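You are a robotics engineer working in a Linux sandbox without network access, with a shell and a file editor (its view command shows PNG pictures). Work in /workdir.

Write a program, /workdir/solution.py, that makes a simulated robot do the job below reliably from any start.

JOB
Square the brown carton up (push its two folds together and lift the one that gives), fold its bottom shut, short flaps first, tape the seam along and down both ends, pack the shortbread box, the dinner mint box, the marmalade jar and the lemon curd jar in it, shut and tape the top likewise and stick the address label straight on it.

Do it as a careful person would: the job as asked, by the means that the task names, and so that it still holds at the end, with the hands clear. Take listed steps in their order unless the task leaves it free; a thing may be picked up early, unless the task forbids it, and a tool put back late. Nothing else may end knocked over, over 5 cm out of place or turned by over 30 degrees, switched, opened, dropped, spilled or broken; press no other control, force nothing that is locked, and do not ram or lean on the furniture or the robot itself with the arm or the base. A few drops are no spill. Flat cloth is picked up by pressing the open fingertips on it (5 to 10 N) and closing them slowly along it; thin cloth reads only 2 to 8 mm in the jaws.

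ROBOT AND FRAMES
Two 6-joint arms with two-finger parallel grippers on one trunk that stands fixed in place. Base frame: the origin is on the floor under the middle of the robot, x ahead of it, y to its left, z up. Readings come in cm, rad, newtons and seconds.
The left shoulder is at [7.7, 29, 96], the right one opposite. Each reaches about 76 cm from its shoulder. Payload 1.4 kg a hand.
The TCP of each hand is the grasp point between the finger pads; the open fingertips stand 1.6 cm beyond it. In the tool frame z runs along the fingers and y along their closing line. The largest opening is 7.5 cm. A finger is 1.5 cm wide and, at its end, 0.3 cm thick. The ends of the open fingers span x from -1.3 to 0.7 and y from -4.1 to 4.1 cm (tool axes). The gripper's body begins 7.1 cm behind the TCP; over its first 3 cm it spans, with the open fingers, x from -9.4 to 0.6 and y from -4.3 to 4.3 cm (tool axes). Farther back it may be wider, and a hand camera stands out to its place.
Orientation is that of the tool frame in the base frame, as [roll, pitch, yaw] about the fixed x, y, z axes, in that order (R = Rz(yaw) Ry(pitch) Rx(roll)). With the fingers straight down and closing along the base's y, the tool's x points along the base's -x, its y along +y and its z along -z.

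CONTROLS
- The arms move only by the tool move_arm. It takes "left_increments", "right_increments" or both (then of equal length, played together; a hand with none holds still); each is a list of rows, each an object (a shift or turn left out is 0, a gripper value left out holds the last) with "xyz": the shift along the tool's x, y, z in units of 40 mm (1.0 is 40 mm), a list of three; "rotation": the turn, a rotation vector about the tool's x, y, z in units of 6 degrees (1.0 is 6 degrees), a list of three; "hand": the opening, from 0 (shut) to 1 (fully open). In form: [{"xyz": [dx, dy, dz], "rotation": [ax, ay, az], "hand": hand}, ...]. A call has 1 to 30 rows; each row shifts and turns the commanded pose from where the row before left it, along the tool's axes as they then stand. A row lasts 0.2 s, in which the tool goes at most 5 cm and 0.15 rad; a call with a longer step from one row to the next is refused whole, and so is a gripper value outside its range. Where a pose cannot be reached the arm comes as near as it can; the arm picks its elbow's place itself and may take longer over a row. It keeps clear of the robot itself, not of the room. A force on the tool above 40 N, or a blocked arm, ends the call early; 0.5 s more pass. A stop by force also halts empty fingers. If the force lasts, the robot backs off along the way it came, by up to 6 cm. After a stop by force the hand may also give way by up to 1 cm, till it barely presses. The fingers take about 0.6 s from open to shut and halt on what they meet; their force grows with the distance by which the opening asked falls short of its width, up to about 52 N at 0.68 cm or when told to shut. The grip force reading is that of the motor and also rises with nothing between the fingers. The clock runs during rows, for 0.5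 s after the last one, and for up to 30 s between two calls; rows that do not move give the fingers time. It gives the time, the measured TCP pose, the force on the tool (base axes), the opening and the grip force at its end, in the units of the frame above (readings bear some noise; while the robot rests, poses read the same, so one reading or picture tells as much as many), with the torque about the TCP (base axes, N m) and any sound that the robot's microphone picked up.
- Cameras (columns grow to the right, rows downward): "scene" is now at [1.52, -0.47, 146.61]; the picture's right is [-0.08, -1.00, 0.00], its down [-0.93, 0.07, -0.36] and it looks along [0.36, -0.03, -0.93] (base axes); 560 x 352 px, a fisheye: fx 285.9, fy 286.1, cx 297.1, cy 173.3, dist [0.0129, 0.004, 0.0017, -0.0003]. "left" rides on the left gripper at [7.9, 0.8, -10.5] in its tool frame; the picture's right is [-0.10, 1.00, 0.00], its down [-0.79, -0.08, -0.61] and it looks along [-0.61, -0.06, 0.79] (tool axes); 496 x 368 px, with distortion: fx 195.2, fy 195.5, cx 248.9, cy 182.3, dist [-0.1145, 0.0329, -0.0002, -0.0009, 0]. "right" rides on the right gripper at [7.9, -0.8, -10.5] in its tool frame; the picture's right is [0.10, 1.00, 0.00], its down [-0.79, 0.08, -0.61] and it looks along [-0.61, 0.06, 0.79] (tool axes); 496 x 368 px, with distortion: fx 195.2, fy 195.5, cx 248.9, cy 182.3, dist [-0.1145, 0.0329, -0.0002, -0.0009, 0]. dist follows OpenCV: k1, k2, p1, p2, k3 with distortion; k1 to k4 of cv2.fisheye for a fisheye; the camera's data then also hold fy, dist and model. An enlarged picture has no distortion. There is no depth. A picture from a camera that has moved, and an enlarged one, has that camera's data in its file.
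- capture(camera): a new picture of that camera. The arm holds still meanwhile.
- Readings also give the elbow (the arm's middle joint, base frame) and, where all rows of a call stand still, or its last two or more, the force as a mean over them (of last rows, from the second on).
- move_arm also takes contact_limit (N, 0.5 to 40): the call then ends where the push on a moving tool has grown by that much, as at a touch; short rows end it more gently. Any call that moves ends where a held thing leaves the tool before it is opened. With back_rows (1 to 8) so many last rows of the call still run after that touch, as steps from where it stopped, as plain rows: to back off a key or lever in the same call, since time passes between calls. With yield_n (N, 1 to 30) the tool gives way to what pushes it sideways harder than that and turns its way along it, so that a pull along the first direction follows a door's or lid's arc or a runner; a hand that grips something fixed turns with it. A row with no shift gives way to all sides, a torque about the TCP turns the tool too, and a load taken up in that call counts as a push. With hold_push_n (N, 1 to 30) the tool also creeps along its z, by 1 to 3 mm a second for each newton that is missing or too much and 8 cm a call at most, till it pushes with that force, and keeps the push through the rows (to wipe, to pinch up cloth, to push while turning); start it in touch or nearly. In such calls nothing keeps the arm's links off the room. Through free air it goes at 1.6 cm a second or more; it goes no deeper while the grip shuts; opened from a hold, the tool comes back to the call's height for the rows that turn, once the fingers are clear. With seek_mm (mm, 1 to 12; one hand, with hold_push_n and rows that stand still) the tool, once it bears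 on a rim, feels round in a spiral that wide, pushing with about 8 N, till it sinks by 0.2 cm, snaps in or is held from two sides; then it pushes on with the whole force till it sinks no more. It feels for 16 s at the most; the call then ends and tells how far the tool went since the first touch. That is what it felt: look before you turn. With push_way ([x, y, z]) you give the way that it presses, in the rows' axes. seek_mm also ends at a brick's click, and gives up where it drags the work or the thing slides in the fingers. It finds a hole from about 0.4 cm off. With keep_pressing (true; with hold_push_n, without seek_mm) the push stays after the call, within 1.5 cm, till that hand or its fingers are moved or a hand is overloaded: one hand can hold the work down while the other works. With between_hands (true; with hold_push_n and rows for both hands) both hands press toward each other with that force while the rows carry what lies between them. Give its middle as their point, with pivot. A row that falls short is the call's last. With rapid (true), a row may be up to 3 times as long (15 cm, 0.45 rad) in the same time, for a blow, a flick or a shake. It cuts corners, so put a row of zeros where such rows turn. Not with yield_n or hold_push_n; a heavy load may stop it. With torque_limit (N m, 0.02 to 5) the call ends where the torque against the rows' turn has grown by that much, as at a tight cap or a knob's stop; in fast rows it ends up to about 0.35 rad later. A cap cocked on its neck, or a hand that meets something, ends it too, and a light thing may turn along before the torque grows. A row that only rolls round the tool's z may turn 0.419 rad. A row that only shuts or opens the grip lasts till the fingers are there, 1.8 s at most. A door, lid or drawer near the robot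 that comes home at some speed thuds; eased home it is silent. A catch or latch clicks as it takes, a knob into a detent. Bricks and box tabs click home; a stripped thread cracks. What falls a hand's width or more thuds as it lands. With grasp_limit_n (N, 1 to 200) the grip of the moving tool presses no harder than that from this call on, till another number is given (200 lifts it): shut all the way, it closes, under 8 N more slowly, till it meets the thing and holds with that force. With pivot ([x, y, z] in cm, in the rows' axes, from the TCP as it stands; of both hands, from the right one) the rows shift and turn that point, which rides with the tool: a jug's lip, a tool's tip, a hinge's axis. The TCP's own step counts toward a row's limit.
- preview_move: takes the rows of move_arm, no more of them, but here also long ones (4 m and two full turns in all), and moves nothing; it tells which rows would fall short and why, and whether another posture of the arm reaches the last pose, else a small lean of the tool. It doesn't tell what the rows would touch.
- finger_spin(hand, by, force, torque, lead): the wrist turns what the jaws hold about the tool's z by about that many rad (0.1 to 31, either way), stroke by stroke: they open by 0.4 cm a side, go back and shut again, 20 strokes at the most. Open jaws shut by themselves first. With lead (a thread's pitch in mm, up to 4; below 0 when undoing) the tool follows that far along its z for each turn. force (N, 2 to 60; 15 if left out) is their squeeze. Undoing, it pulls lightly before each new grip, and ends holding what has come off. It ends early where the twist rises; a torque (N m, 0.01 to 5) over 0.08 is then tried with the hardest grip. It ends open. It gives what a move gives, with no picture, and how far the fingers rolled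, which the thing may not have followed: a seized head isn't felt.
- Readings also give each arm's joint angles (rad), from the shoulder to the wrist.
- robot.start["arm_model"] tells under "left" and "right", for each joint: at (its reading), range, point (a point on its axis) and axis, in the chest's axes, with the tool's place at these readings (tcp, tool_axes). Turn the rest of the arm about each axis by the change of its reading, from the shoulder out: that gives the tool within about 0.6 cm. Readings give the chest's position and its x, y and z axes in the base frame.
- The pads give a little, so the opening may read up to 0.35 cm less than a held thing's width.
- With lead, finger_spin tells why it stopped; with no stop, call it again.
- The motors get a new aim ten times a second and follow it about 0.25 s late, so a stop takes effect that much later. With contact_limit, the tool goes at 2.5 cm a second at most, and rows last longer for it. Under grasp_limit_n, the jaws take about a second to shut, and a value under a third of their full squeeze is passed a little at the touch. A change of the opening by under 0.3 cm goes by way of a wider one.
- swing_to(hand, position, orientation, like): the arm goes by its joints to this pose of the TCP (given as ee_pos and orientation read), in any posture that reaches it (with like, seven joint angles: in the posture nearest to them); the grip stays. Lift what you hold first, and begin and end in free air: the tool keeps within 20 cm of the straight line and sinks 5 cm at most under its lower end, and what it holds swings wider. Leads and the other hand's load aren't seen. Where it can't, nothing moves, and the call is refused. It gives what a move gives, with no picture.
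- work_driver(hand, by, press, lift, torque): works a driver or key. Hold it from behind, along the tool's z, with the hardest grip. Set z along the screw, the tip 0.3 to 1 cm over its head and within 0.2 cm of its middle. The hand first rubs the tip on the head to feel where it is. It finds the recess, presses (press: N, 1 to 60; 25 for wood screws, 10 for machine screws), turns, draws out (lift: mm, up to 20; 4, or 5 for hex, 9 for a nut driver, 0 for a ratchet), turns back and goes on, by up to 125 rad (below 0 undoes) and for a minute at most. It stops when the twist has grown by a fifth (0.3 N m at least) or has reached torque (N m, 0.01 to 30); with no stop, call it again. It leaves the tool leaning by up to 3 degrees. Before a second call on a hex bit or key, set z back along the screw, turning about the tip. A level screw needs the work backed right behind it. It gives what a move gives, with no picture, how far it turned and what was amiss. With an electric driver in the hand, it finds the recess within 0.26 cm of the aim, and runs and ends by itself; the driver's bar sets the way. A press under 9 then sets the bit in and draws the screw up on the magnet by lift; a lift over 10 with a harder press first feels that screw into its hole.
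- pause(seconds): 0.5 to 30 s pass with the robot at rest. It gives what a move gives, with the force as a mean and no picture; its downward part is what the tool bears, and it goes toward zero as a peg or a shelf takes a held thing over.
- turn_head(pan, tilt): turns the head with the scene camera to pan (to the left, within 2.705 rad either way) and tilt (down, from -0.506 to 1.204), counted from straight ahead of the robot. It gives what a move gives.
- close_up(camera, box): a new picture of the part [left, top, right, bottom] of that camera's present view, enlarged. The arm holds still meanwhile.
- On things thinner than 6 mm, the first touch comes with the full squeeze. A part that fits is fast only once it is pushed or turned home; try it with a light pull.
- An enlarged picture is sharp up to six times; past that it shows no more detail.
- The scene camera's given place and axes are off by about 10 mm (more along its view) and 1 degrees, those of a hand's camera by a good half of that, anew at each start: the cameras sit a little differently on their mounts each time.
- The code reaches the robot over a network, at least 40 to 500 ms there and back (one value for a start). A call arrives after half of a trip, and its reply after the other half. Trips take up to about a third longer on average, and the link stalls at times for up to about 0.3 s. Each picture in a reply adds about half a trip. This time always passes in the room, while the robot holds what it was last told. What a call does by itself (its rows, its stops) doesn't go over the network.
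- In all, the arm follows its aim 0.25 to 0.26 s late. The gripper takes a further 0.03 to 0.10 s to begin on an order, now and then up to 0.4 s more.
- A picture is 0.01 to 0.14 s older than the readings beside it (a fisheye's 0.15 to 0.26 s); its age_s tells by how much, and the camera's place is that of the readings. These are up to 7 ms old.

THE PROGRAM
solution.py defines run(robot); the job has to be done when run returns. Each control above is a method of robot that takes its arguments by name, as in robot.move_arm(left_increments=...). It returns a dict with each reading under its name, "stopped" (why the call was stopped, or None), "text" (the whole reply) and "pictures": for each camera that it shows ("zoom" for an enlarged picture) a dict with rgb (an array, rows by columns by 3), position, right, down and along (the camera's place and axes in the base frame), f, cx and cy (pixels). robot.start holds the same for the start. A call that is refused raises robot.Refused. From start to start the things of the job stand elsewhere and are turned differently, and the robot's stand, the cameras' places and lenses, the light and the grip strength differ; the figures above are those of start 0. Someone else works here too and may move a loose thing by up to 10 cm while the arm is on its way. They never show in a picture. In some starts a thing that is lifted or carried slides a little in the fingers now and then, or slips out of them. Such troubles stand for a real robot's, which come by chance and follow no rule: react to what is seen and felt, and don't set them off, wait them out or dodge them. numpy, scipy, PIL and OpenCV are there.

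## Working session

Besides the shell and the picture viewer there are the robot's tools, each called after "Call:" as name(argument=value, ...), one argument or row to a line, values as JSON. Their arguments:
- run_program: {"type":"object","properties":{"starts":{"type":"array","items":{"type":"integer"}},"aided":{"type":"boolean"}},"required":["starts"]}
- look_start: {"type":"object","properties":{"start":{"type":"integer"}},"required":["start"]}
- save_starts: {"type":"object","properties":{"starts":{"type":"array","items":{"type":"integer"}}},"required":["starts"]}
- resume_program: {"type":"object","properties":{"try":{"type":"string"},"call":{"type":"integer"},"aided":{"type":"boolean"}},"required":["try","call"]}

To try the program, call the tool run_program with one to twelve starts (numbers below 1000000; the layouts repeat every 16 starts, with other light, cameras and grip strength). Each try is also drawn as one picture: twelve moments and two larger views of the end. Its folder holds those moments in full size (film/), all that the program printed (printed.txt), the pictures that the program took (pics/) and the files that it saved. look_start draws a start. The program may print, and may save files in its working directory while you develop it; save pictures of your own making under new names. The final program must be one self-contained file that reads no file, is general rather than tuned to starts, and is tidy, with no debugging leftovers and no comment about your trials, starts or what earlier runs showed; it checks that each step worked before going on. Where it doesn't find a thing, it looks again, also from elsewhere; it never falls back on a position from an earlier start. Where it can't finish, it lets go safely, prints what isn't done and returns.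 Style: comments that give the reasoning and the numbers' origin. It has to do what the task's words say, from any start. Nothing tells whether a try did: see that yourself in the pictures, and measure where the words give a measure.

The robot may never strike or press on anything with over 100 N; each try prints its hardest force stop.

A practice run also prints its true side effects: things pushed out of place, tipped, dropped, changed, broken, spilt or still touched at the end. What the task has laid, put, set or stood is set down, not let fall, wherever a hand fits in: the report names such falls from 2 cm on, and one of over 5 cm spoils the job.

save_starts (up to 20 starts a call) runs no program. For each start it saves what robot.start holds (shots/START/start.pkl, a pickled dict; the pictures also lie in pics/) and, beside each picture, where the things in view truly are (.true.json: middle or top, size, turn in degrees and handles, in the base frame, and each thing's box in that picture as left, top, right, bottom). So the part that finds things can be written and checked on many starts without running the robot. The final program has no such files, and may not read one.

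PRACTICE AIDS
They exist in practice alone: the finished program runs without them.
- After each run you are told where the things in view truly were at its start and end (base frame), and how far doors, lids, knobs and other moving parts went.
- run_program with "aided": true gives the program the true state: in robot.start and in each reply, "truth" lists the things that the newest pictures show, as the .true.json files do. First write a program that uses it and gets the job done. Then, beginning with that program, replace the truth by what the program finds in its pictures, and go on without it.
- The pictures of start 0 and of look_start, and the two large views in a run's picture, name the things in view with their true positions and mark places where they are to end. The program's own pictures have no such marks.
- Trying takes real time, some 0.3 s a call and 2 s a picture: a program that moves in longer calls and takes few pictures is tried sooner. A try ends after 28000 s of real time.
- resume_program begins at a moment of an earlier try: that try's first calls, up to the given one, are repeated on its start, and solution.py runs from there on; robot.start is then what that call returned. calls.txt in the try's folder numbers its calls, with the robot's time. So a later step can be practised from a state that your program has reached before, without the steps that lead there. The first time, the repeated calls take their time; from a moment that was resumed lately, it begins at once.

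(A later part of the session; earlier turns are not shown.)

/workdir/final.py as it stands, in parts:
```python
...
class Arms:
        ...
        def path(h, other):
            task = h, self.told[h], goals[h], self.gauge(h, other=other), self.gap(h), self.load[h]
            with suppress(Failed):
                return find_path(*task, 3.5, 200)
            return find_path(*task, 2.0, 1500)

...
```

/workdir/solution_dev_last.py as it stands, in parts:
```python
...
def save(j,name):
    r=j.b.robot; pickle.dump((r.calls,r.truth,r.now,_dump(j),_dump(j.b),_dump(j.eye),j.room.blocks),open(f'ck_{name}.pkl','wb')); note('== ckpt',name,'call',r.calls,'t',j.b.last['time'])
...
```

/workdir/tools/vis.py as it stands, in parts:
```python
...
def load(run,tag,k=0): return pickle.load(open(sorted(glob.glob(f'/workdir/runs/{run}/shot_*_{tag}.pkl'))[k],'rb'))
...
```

View /workdir/tmp/v.png

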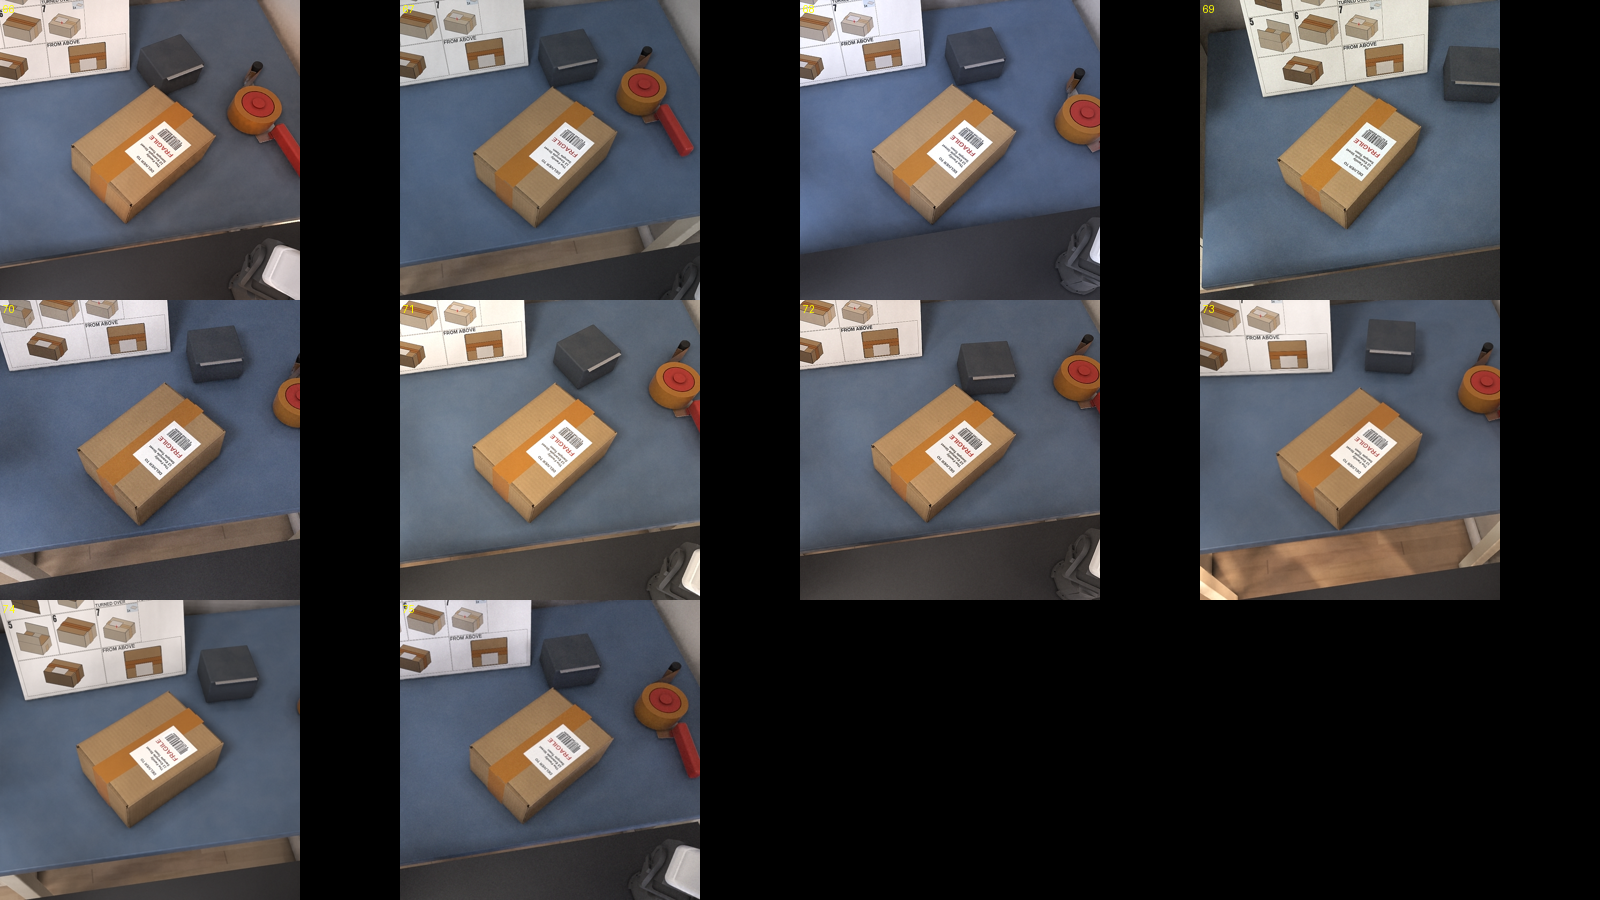

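```bash
cd /workdir && python3 - <<'E'
from PIL import Image, ImageDraw
import glob, json, numpy as np
for s in (66,68):
    for f in sorted(glob.glob(f'runs/082_start{s}/pics/*_right.json')):
        d=json.load(open(f))
        print(s,f[-14:],np.round(d.get('position'),0),np.round(d.get('along'),2))
print(d.keys())
E
grep -c . runs/082_start66/calls.txt; grep -n "capture" runs/082_start66/calls.txt | tr '\n' ';' | cut -c1-1500
```

```text
66 000_right.json [ 25. -22. 108.] [ 0.6   0.06 -0.79]
66 198_right.json [ 43. -49. 106.] [ 0.21  0.95 -0.24]
66 379_right.json [ 39. -53.  97.] [ 0.18  0.96 -0.22]
66 398_right.json [ 41. -27.  90.] [ 0.7  -0.62 -0.36]
68 000_right.json [ 18.  -9. 110.] [ 0.61  0.06 -0.79]
68 015_right.json [ 53. -17.  86.] [ 0.22  0.96 -0.18]
68 299_right.json [ 44. -47. 105.] [ 0.17  0.96 -0.23]
68 359_right.json [ 21. -25. 116.] [ 0.78  0.1  -0.62]
68 550_right.json [ 39. -47.  97.] [ 0.11  0.97 -0.22]
68 570_right.json [ 43. -18.  90.] [ 0.55 -0.75 -0.36]
dict_keys(['position', 'right', 'down', 'along', 'f', 'cx', 'cy', 'fy', 'dist', 'model', 'age_s'])
373
3:3 5.0 s capture;4:4 5.7 s capture;14:14 16.6 s capture;164:164 377.1 s capture;182:182 445.9 s capture;196:196 483.4 s capture;217:217 521.7 s capture;230:230 556.1 s capture;243:243 589.6 s capture;331:331 827.7 s capture;350:350 861.1 s capture;
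```

```bash
cd /workdir && python3 - <<'E'
from PIL import Image, ImageDraw
import glob, json, numpy as np
W,H=330,245
im=Image.new('RGB',(W*5,H*4))
for k,s in enumerate(range(66,76)):
    got=[]
    for f in sorted(glob.glob(f'runs/082_start{s}/pics/*_right.json')):
        d=json.load(open(f))
        if d['along'][1]>0.8 and d['position'][2]>92 and d['position'][1]<-25: got.append(f[:-5]+'.png')
    print(s,[g[-13:] for g in got])
    for j,g in enumerate((got[0],got[-1])):
        a=Image.open(g).convert('RGB').rotate(180).resize((W,H),Image.LANCZOS)
        ImageDraw.Draw(a).text((3,3),f'{s} '+('bottom','top')[j],fill='yellow')
        im.paste(a,(k%5*W,(k//5*2+j)*H))
im.save('tmp/v.png')
E
```

```text
66 ['198_right.png', '379_right.png']
67 ['180_right.png', '390_right.png']
68 ['299_right.png', '550_right.png']
69 ['208_right.png', '407_right.png']
70 ['215_right.png', '413_right.png']
71 ['198_right.png', '374_right.png']
72 ['194_right.png', '365_right.png']
73 ['233_right.png', '408_right.png']
74 ['195_right.png', '355_right.png']
75 ['194_right.png', '361_right.png']
```

View /workdir/tmp/v.png

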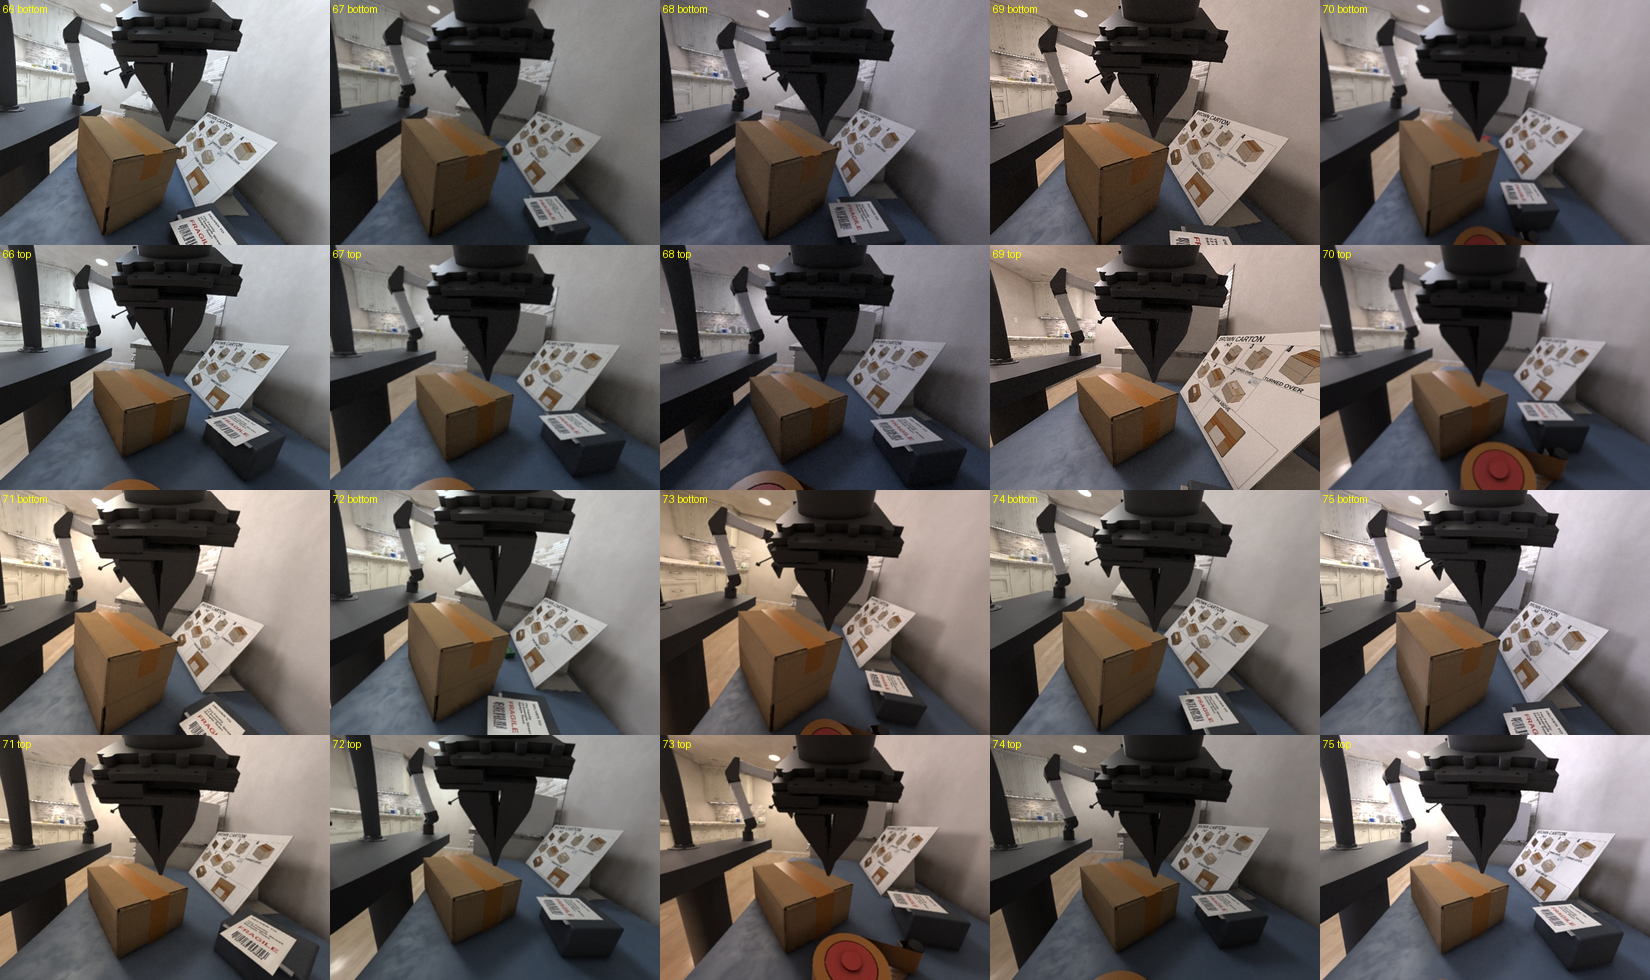

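```bash
cd /workdir && python3 - <<'E'
from PIL import Image, ImageDraw
import glob, json, numpy as np, os
W,H=330,330
im=Image.new('RGB',(W*5,H*4))
for k,s in enumerate(range(66,76)):
    d0=f'runs/082_start{s}/pics/'
    got=[]
    for f in sorted(glob.glob(d0+'*_right.json')):
        d=json.load(open(f))
        if d['along'][1]>0.8 and d['position'][2]>92 and d['position'][1]<-25: got.append(int(os.path.basename(f)[:3]))
    zs=[int(os.path.basename(f)[:3]) for f in sorted(glob.glob(d0+'*_zoom.png'))]
    ls=[int(os.path.basename(f)[:3]) for f in sorted(glob.glob(d0+'*_left.png'))]
    zb=max(z for z in zs if z<got[0])
    lastl=max(l for l in ls if l<got[-1])
    cand=[z for z in zs if z>lastl and z<got[-1]]
    print(s,got,ls,cand)
    for j,z in enumerate((zb,cand[min(2,len(cand)-1)])):
        a=Image.open(d0+f'{z:03d}_zoom.png').convert('RGB').resize((W,H),Image.LANCZOS)
        ImageDraw.Draw(a).text((3,3),f'{s} {z}',fill='yellow')
        im.paste(a,(k%5*W,(k//5*2+j)*H))
im.save('tmp/v.png')
E
```

```text
66 [198, 379] [0, 16, 219, 234, 256, 270, 285] [295, 299, 302, 304, 308, 312, 320, 322, 328, 329, 331, 336, 340, 342, 344, 348, 351, 360, 369, 376, 377]
67 [180, 390] [0, 202, 230, 258, 286] [296, 309, 311, 315, 317, 321, 324, 332, 334, 339, 340, 343, 348, 351, 353, 355, 359, 363, 371, 381, 387, 388]
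68 [299, 550] [0, 23, 322, 335, 355, 370, 387, 401, 415, 429, 448] [458, 461, 465, 469, 470, 471, 473, 476, 478, 483, 485, 493, 495, 500, 501, 504, 509, 512, 514, 516, 520, 523, 532, 541, 547, 548]
69 [208, 407] [0, 235, 263] [274, 287, 288, 301, 302, 315, 319, 322, 324, 328, 332, 339, 341, 347, 350, 354, 357, 359, 365, 368, 370, 372, 376, 379, 388, 397, 404, 405]
70 [215, 413] [0, 15, 30, 238, 266, 309] [320, 332, 335, 338, 340, 344, 347, 355, 357, 362, 363, 366, 371, 374, 376, 378, 382, 385, 394, 403, 410, 411]
71 [198, 374] [0, 15, 224, 237, 251, 266, 280] [291, 294, 297, 299, 304, 307, 316, 318, 323, 324, 326, 332, 335, 337, 339, 343, 346, 355, 365, 371, 372]
72 [194, 365] [0, 15, 216, 231, 244, 259, 273] [283, 286, 289, 291, 295, 298, 306, 308, 314, 315, 317, 322, 326, 328, 330, 334, 337, 345, 355, 362, 363]
73 [233, 408] [0, 15, 254, 267, 274, 288, 302, 316] [327, 329, 332, 334, 339, 342, 350, 352, 357, 358, 360, 366, 369, 371, 373, 377, 380, 389, 398, 405, 406]
74 [195, 355] [0, 15, 216, 231, 246, 260] [271, 274, 278, 280, 284, 287, 296, 298, 304, 305, 307, 312, 316, 318, 320, 324, 327, 336, 346, 352, 353]
75 [194, 361] [0, 224, 238, 252, 267] [277, 281, 284, 286, 290, 294, 302, 304, 310, 311, 313, 318, 322, 324, 326, 330, 333, 341, 351, 358, 359]
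```

View /workdir/tmp/v.png

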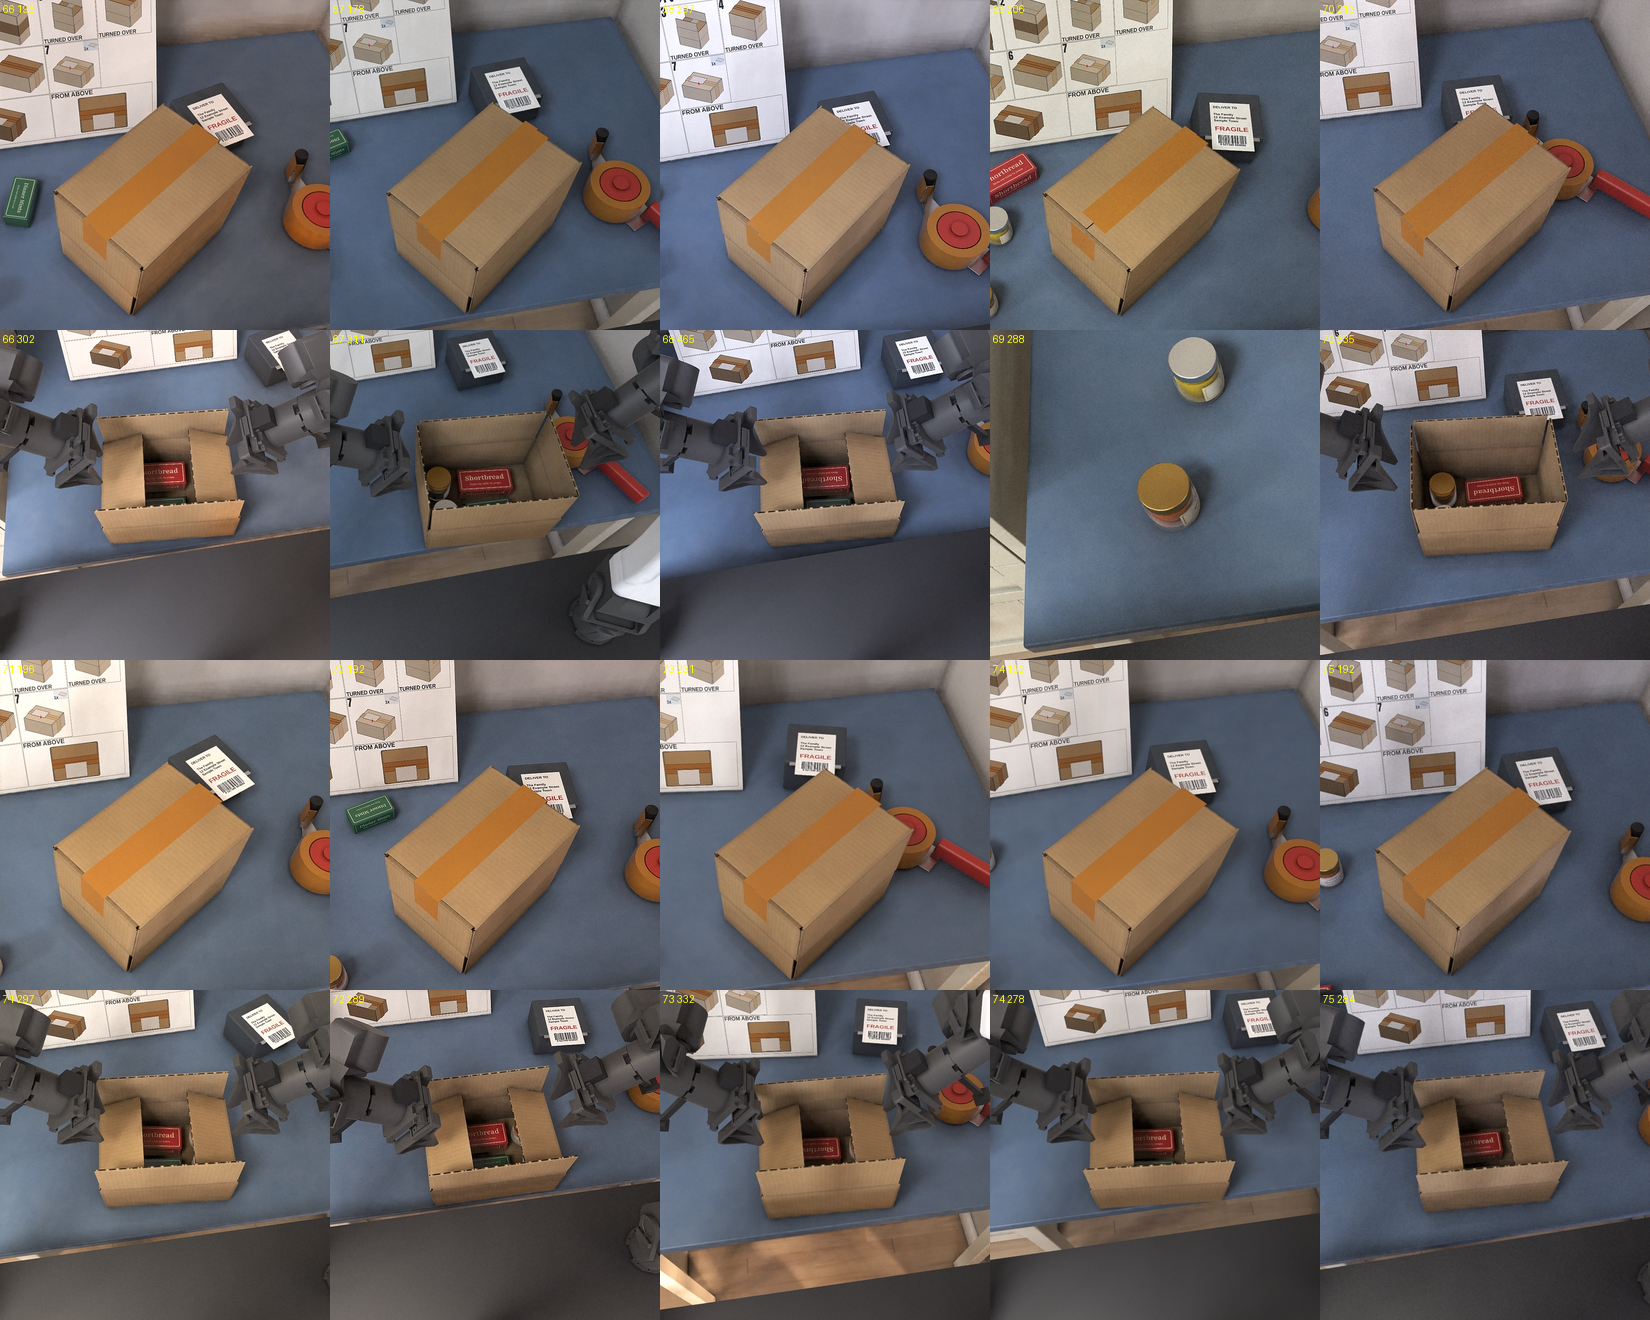

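```bash
cd /workdir && python3 - <<'E'
from PIL import Image, ImageDraw
import glob,os
d0='runs/082_start69/pics/'
print([os.path.basename(f) for f in sorted(glob.glob(d0+'*.png')) if 170<int(os.path.basename(f)[:3])<235])
im=Image.new('RGB',(1500,750))
a=Image.open(d0+'206_zoom.png').convert('RGB')
im.paste(a.crop((70,290,260,480)).resize((750,750),Image.LANCZOS),(0,0))
a=Image.open('runs/082_start67/pics/178_zoom.png').convert('RGB')
im.paste(a.crop((70,290,260,480)).resize((750,750),Image.LANCZOS),(750,0))
im.save('tmp/v.png')
E
sed -n 160,200p runs/082_start69/calls.txt | cut -c1-200; grep -n "def tape_right_end" -B62 -A75 final.py
```

```text
['175_zoom.png', '178_zoom.png', '187_zoom.png', '198_zoom.png', '205_zoom.png', '206_zoom.png', '208_right.png', '213_zoom.png', '218_zoom.png', '221_zoom.png', '225_zoom.png', '226_zoom.png', '227_zoom.png', '231_scene.png', '232_zoom.png', '233_zoom.png']
160 365.9 s move_arm
161 367.2 s move_arm
162 373.2 s move_arm
163 373.6 s close_up
164 375.2 s move_arm
165 378.3 s move_arm
166 380.1 s move_arm
167 381.9 s move_arm
168 387.2 s move_arm
169 387.7 s close_up
170 388.6 s close_up
171 392.0 s move_arm
172 392.5 s capture
173 396.0 s move_arm
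174 408.0 s move_arm
175 409.3 s move_arm
176 409.7 s close_up
177 412.8 s move_arm
178 419.3 s move_arm
179 421.7 s move_arm
180 422.1 s close_up
181 456.4 s move_arm
182 456.9 s close_up
183 459.4 s move_arm
184 465.7 s move_arm
185 468.2 s move_arm
186 468.7 s close_up
187 469.7 s close_up
188 470.5 s close_up
189 478.3 s move_arm
190 480.8 s move_arm
191 481.3 s capture
192 482.1 s close_up
193 483.3 s close_up
194 490.9 s move_arm
195 491.4 s capture
196 493.8 s move_arm
197 496.5 s move_arm
198 498.4 s move_arm
199 501.9 s move_arm
200 503.4 s move_arm
1776-                    q, slack = solve('right', roller + R @ GUN_GRIP, grip)
1777-                    score += 40 * min(slack.min() - 0.2, 0) + min(gauge(spheres('right', q, 6)).min() - 3, 0) * 2
1778-                    if score > best[0]:
1779-                        best = (score, (roller, R))
1780-        return best[1]
1781-
1782-    def turn_gun(self):
1783-        self.take_gun(False)
1784-        self.gun_home = self.gun_home or self.poses['gun']
1785-        self.gun_place = self.gun_stand()
1786-        self.lay_gun(*self.gun_place)
1787-
1788-    def put_gun_back(self):
1789-        self.take_gun(False)
1790-        self.lay_gun(*self.gun_home)
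1791-        self.see('gun')
1792-        (roller, R), (home, R0) = self.poses['gun'], self.gun_home
1793-        expect(norm(roller - home + (R - R0) @ GUN_MIDDLE) < 3 and R[:, 0] @ R0[:, 0] > cos(18),
1794-               'the tape gun is not back in its place')
1795-
1796-    # ------------------------------------------------------------ taping
1797-
1798-    def shut_flaps(self):
1799-        """The left hand lays a finger level across both long flaps' edges and takes them down."""
1800-        b, c = self.b, self.c
1801-        way = rot(Z, 108) @ c.u
1802-
1803-        def pose(z, force=0.0):
1804-            q = fit_pose('left', c.at(7, 0.5, z), FINGER_EDGE + V(-0.8, 0, -0.8), camera_in(way, 40),
1805-                         weight=np.array([8 * cross(way, Z), 2 * way, Z]))[0]
1806-            return pressing('left', q, -Z * force, FINGER_EDGE)
1807-
1808-        top = 0.8 + FLAP * cos(min(c.flaps['far'], c.flaps['near'], 45))
1809-        b.travel({'left': pose(top + 4)}, 0)
1810-        b.move({'left': [pose(top), pose(3.6, 4), pose(2.2, 6), pose(0.9, 8), pose(0.8, 15)]}, speed=6)
1811-        self.place_carton(c.but(**SHUT))
1812-
1813-    def taping_pose(self, u, z, lean, push=ZERO):
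1814-        return self.gun_pose(self.c.at(u, 0, z), gun_axes(self.c, lean), push)
1815-
1816-    def roll(self, *keys, speed=6, look=False):
1817-        self.b.move({'right': [self.taping_pose(*key) for key in keys]}, speed=speed)
1818-        self.sounds += str(self.b.last.get('heard'))
1819-        if look:
1820-            self.see_held_gun()
1821-
1822-    def bear(self, way, at):
1823-        """The roller has met the carton: along that direction it is at a known point."""
1824-        roller, R = self.held('right')
1825-        self.hold('right', 'gun', roller + way * np.clip((at - roller) @ way, -1.5, 1.5), R)
1826-
1827-    def hold_far_side(self):
1828-        """Move the left hand off the seam onto the far flap, 2.5 cm clear of the gun's way. Bearing on
1829-        the middle of the far wall, it keeps the carton from turning under the roller's push."""
1830-        b, c = self.b, self.c
1831-        q = fit_pose('left', c.at(4.5, 6.5, 0.9), TIP, camera_in(rot(Z, 116) @ c.u, 66))[0]
1832-        b.shift({'left': Z * 3.5})
1833-        b.travel({'left': offset('left', q, Z * 3)}, 3)
1834-        # An arm that stays 12 cm behind its command counts as blocked.
1835-        force = min(15, 0.103 / norm(jacobian('left', q)[:3] @ deflection('left', q, Z)))
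1836-        b.move({'left': [pressing('left', q, -Z * 4), pressing('left', q, -Z * force)]}, speed=8)
1837-
1838:    def tape_right_end(self):
1839-        """Up the right end and along the first third of the seam. Returns whether the tape stuck to the end."""
1840-        u = self.c.u
1841-        self.sounds = ''
1842-        self.roll((-17, -1, 110), (-16.5, -5, 110), look=True)
1843-        self.roll((-15, -5, 110), look=True)
1844-        # At the roller the arm gives 1 to 1.5 cm for each newton, so the push is only raised once
1845-        # it is in touch, and is let off before each edge.
1846-        self.roll((-ON_END, -5, 110, u * 2))
1847-        self.bear(u, self.c.at(-ON_END))
1848-        self.roll((-ON_END, -5, 110, u * 5.5), (-ON_END, -3, 108, u * 5.5 + Z), (-ON_END, -1.2, 103, u * 5.5 + Z))
1849-        # Should the tape snap down here, a new strip begins where the roller is.
1850-        stuck, self.sounds = 'rip' in self.sounds.split('snap')[-1], ''
1851-        self.roll((-ON_END - 0.2, -0.8, 103), (-ON_END, ON_TOP + 0.3, 90), (-10.6, ON_TOP + 0.6, 78), look=True)
1852-        self.roll((-10.4, ON_TOP, 78, -Z * 2))
1853-        self.bear(Z, self.c.at(z=ON_TOP))
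1854-        self.roll((-10.4, ON_TOP, 78, -Z * 6.5), (-8, ON_TOP, 78, u - Z * 8), (-3, ON_TOP, 80, u - Z * 8), look=True)
1855-        return stuck
1856-
1857-    def tape_left_end(self):
1858-        """The rest of the seam, down the left end, and off. Returns whether the strip stayed whole up to that end."""
1859-        b, u = self.b, self.c.u
1860-        # Down the end the handle is kept low, so that the blade stays off the card, but it has to
1861-        # pass over the left elbow.
1862-        for low in range(43, 58, 3):
1863-            over = [(11, ON_TOP + 0.3, 64), (ON_END, ON_TOP + 0.3, low + 10), (ON_END + 0.4, -0.9, low)]
1864-            down = [(ON_END, -1, low, -u * 5.5), (ON_END, -4.2, low, -u * 5.5 - Z)]
1865-            if b.allowed('right', [self.taping_pose(k[0] + 0.5, *k[1:]) for k in over + down]):
1866-                break
1867-        self.roll((3, ON_TOP, 78, u - Z * 8))
1868-        self.roll((8, ON_TOP, 72, u - Z * 7), (10.8, ON_TOP, 66, -Z * 6))
1869-        self.roll(*over, look=True)
1870-        for further in (0.7, 1.5):
1871-            # A roller that is still up on the edge would be pushed back along the top.
1872-            if self.held('right')[0][2] > self.c.at(z=0.4)[2]:
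1873-                self.roll((ON_END + further, 1, low), (ON_END + further, -0.9, low), look=True)
1874-        self.roll((ON_END, -1, low, -u * 2))
1875-        self.bear(u, self.c.at(ON_END))
1876-        whole = 'snap' not in self.sounds
1877-        self.roll(*down)
1878-        for lean in range(low + 7, 90, 7):
1879-            self.roll((ON_END, -4.2, lean, -u * 5))
1880-            if 'snap' in str(b.last.get('heard')):
1881-                break
1882-        else:
1883-            expect(False, 'the tape was not cut')
1884-        self.roll((ON_END + 1.5, -4, lean), (ON_END + 3, -2, 70), (ON_END + 3, 7, 85), speed=12)
1885-        return whole
1886-
1887-    def right_end_taped(self):
1888-        """That end faces away from the head, so the right hand looks at it, if it has room to."""
1889-        c, share = self.c, 1.0
1890-        way = rot(Z, -45) @ c.u
1891-        with suppress(Failed):
1892-            self.b.travel({'right': reach('right', c.at(-LENGTH / 2 - CARD, 0, 10) - way * 10, camera_out(way, 40))})
1893-            share = self.eye.right_end(c)
1894-        self.rest()
1895-        return share > 0.5
1896-
1897-    def tape(self):
1898-        """Roll one strip up the right end, along the seam and down the left end. The tape sticks
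1899-        where the roller presses with over 3 N, and the blade cuts it where it meets the card."""
1900-        b = self.b
1901-        self.to_work(3)
1902-        self.rest()
1903-        self.take_gun(True)
1904-        b.travel({'right': self.taping_pose(-19, 2, 110)})
1905-        self.see_held_gun()
1906-        self.shut_flaps()
1907-        self.see_carton(still=True)
1908-        stuck = self.tape_right_end()
1909-        self.hold_far_side()
1910-        whole = self.tape_left_end()
1911-        b.travel({'right': self.taping_pose(-19, 8, 100)})
1912-        b.shift({'left': Z * 5})
1913-        self.rest(['left'])
```

View /workdir/tmp/v.png

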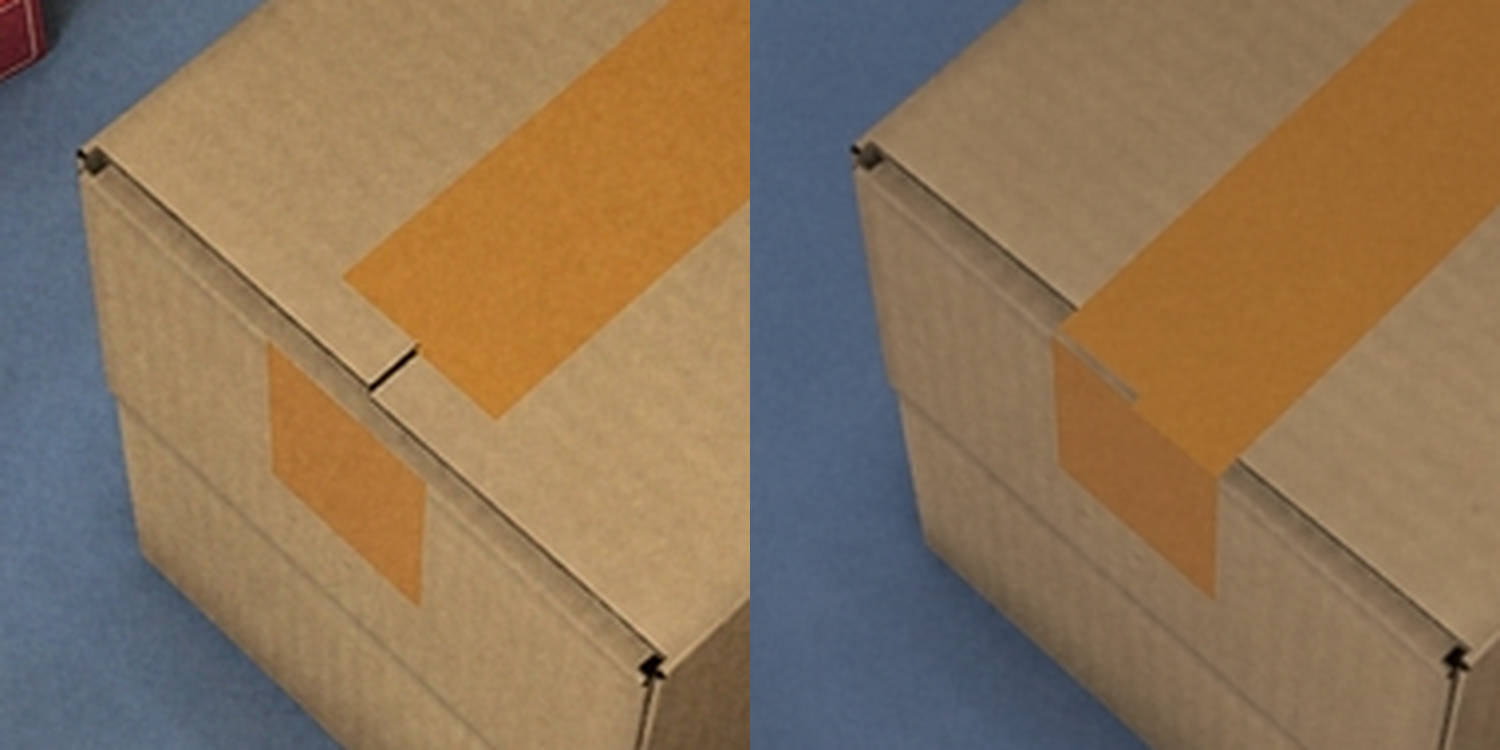

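```bash
cd /workdir; cat tools/hdr.py; ls -t tmp/*.py | head -8; grep -l "taped" tmp/*.py; grep -n "^LENGTH\|^ON_END\|ON_END =\|ON_END,\? \|^CARD\|ROLLER" final.py | head -20; grep -n "def see_held_gun" -A26 final.py; grep -n "def gun_pose" -A16 final.py; grep -n "def attempt" -A26 final.py
```

```text
import os,sys,pickle,json,glob,importlib.util,numpy as np
os.environ["DRY"]="1"; os.chdir('/workdir/tmp')
sp=importlib.util.spec_from_file_location('sol','/workdir/solution.py'); S=importlib.util.module_from_spec(sp); sys.modules['sol']=S; sp.loader.exec_module(S)
globals().update({k:v for k,v in S.__dict__.items() if not k.startswith('__')})
class R0: start=pickle.load(open('/workdir/shots/0/start.pkl','rb')); Refused=Exception; st=None
def truth(n): return {t['name']:t for t in json.load(open(f'/workdir/shots/{n}/pics/000_scene.true.json'))['things']}
tmp/tp.py
tmp/e8.py
tmp/rend.py
tmp/e7.py
tmp/rp.py
tmp/e6.py
tmp/e5.py
tmp/fr.py
tmp/e1.py
tmp/e4.py
tmp/e5.py
tmp/e6.py
tmp/e7.py
tmp/e8.py
tmp/ed2.py
tmp/f2.py
tmp/rend.py
tmp/x_roll.py
484:LENGTH, WIDTH, HEIGHT = 24.0, 17.0, 10.0  # the carton, between its creases
584:GUN_Z, ROLLER_R, GUN_WEIGHT, GUN_MASS_AT = TABLE + 2.9, 1.25, 4.4, V(-9.6, 4.5, 0)
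585:ON_END, ON_TOP = LENGTH / 2 + CARD + ROLLER_R, 0.4 + ROLLER_R  # the roller's axis as it bears on the carton
587:GUN = np.array([(0, 0, z, ROLLER_R) for z in (-1.5, 0, 1.5)] + [(-1.7, 2.2, z, 0.5) for z in (-2, 0, 2)]
1846:        self.roll((-ON_END, -5, 110, u * 2))
1848:        self.roll((-ON_END, -5, 110, u * 5.5), (-ON_END, -3, 108, u * 5.5 + Z), (-ON_END, -1.2, 103, u * 5.5 + Z))
1851:        self.roll((-ON_END - 0.2, -0.8, 103), (-ON_END, ON_TOP + 0.3, 90), (-10.6, ON_TOP + 0.6, 78), look=True)
1863:            over = [(11, ON_TOP + 0.3, 64), (ON_END, ON_TOP + 0.3, low + 10), (ON_END + 0.4, -0.9, low)]
1864:            down = [(ON_END, -1, low, -u * 5.5), (ON_END, -4.2, low, -u * 5.5 - Z)]
1873:                self.roll((ON_END + further, 1, low), (ON_END + further, -0.9, low), look=True)
1874:        self.roll((ON_END, -1, low, -u * 2))
1879:            self.roll((ON_END, -4.2, lean, -u * 5))
1884:        self.roll((ON_END + 1.5, -4, lean), (ON_END + 3, -2, 70), (ON_END + 3, 7, 85), speed=12)
1755:    def see_held_gun(self):
1756-        found = self.eye.held_gun(*self.held('right'))
1757-        if found[0] > 0.6:
1758-            self.hold('right', 'gun', *found[1:])
1759-
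1760-    def gun_stand(self):
1761-        """A free place, well right of the carton, where the gun lies turned so that the hand can take it either way."""
1762-        home, R0 = self.poses['gun']
1763-        gauge, best = self.room.gauge(ignore=['gun', 'table']), (-99, None)
1764-        for turn in range(20, 81, 6):
1765-            R = rot(Z, turn) @ R0
1766-            for dx in range(-16, 9, 3):
1767-                for dy in range(-8, 13, 2):
1768-                    roller = home + R0 @ GUN_MIDDLE + V(dx, dy, 0) - R @ GUN_MIDDLE
1769-                    body = carried(GUN, roller, R)
1770-                    if min(body[:, 0].min() - self.eye.front, body[:, 1].min() - self.eye.side) < 1:
1771-                        continue
1772-                    score = min(gauge(body).min(), 5) - 0.02 * turn - 0.1 * (roller + R @ GUN_MASS_AT)[1]
1773-                    if score < best[0]:
1774-                        continue
1775-                    grip = R @ rot(Y, -12) @ rot(Z, 180) @ DOWN
1776-                    q, slack = solve('right', roller + R @ GUN_GRIP, grip)
1777-                    score += 40 * min(slack.min() - 0.2, 0) + min(gauge(spheres('right', q, 6)).min() - 3, 0) * 2
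1778-                    if score > best[0]:
1779-                        best = (score, (roller, R))
1780-        return best[1]
1781-
1704:    def gun_pose(self, roller, R, push=ZERO, weight=GUN_WEIGHT):
1705-        """The command that puts the held gun's roller at a point, bearing the gun and pushing."""
1706-        _, at, axes = self.holds['right']
1707-        q = fit_pose('right', roller, at, R @ axes.T, spare=0.08)[0]
1708-        return pressing('right', q, push + Z * weight, at, cross(R @ GUN_MASS_AT, Z * weight) / 100)
1709-
1710-    def take_gun(self, backward):
1711-        b = self.b
1712-        self.see('gun')
1713-        for _ in range(3):
1714-            # It may be moved while the arm is on its way.
1715-            roller, R = self.poses['gun']
1716-            q = self.gun_grip(roller, R, backward)[0]
1717-            b.travel({'right': offset('right', q, Z * 8)}, 6)
1718-            support, now, axes = self.eye.confirm('gun', roller, R)
1719-            if support > 0.55 and norm(now + axes @ GUN_GRIP - roller - R @ GUN_GRIP) < 1.2:
1720-                break
1231:    def attempt(self, step, *args, tries=3):
1232-        """Do a step. If it fails, let go, look at everything afresh and have another go."""
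1233-        for _ in range(tries - 1):
1234-            try:
1235-                return step(*args)
1236-            except Failed as trouble:
1237-                print(f'Trying again: {trouble}')
1238-                self.let_go()
1239-                self.see_carton()
1240-                for name in [n for n in self.poses if self.room.has(n)]:
1241-                    with suppress(Failed):
1242-                        self.see(name)
1243-        return step(*args)
1244-
1245-    def survey(self):
1246-        self.rest()
1247-        self.eye.calibrate()
1248-        support, c = self.eye.flat_carton()
1249-        self.place_carton(c)
1250-        if support < 0.65:
1251-            self.see_carton()
1252-        for name in LOOKS:
1253-            self.see(name)
1254-
1255-    # ------------------------------------------------------------ squaring up
1256-
1257-    def fold_pose(self, hand, p, tilt=24):
```

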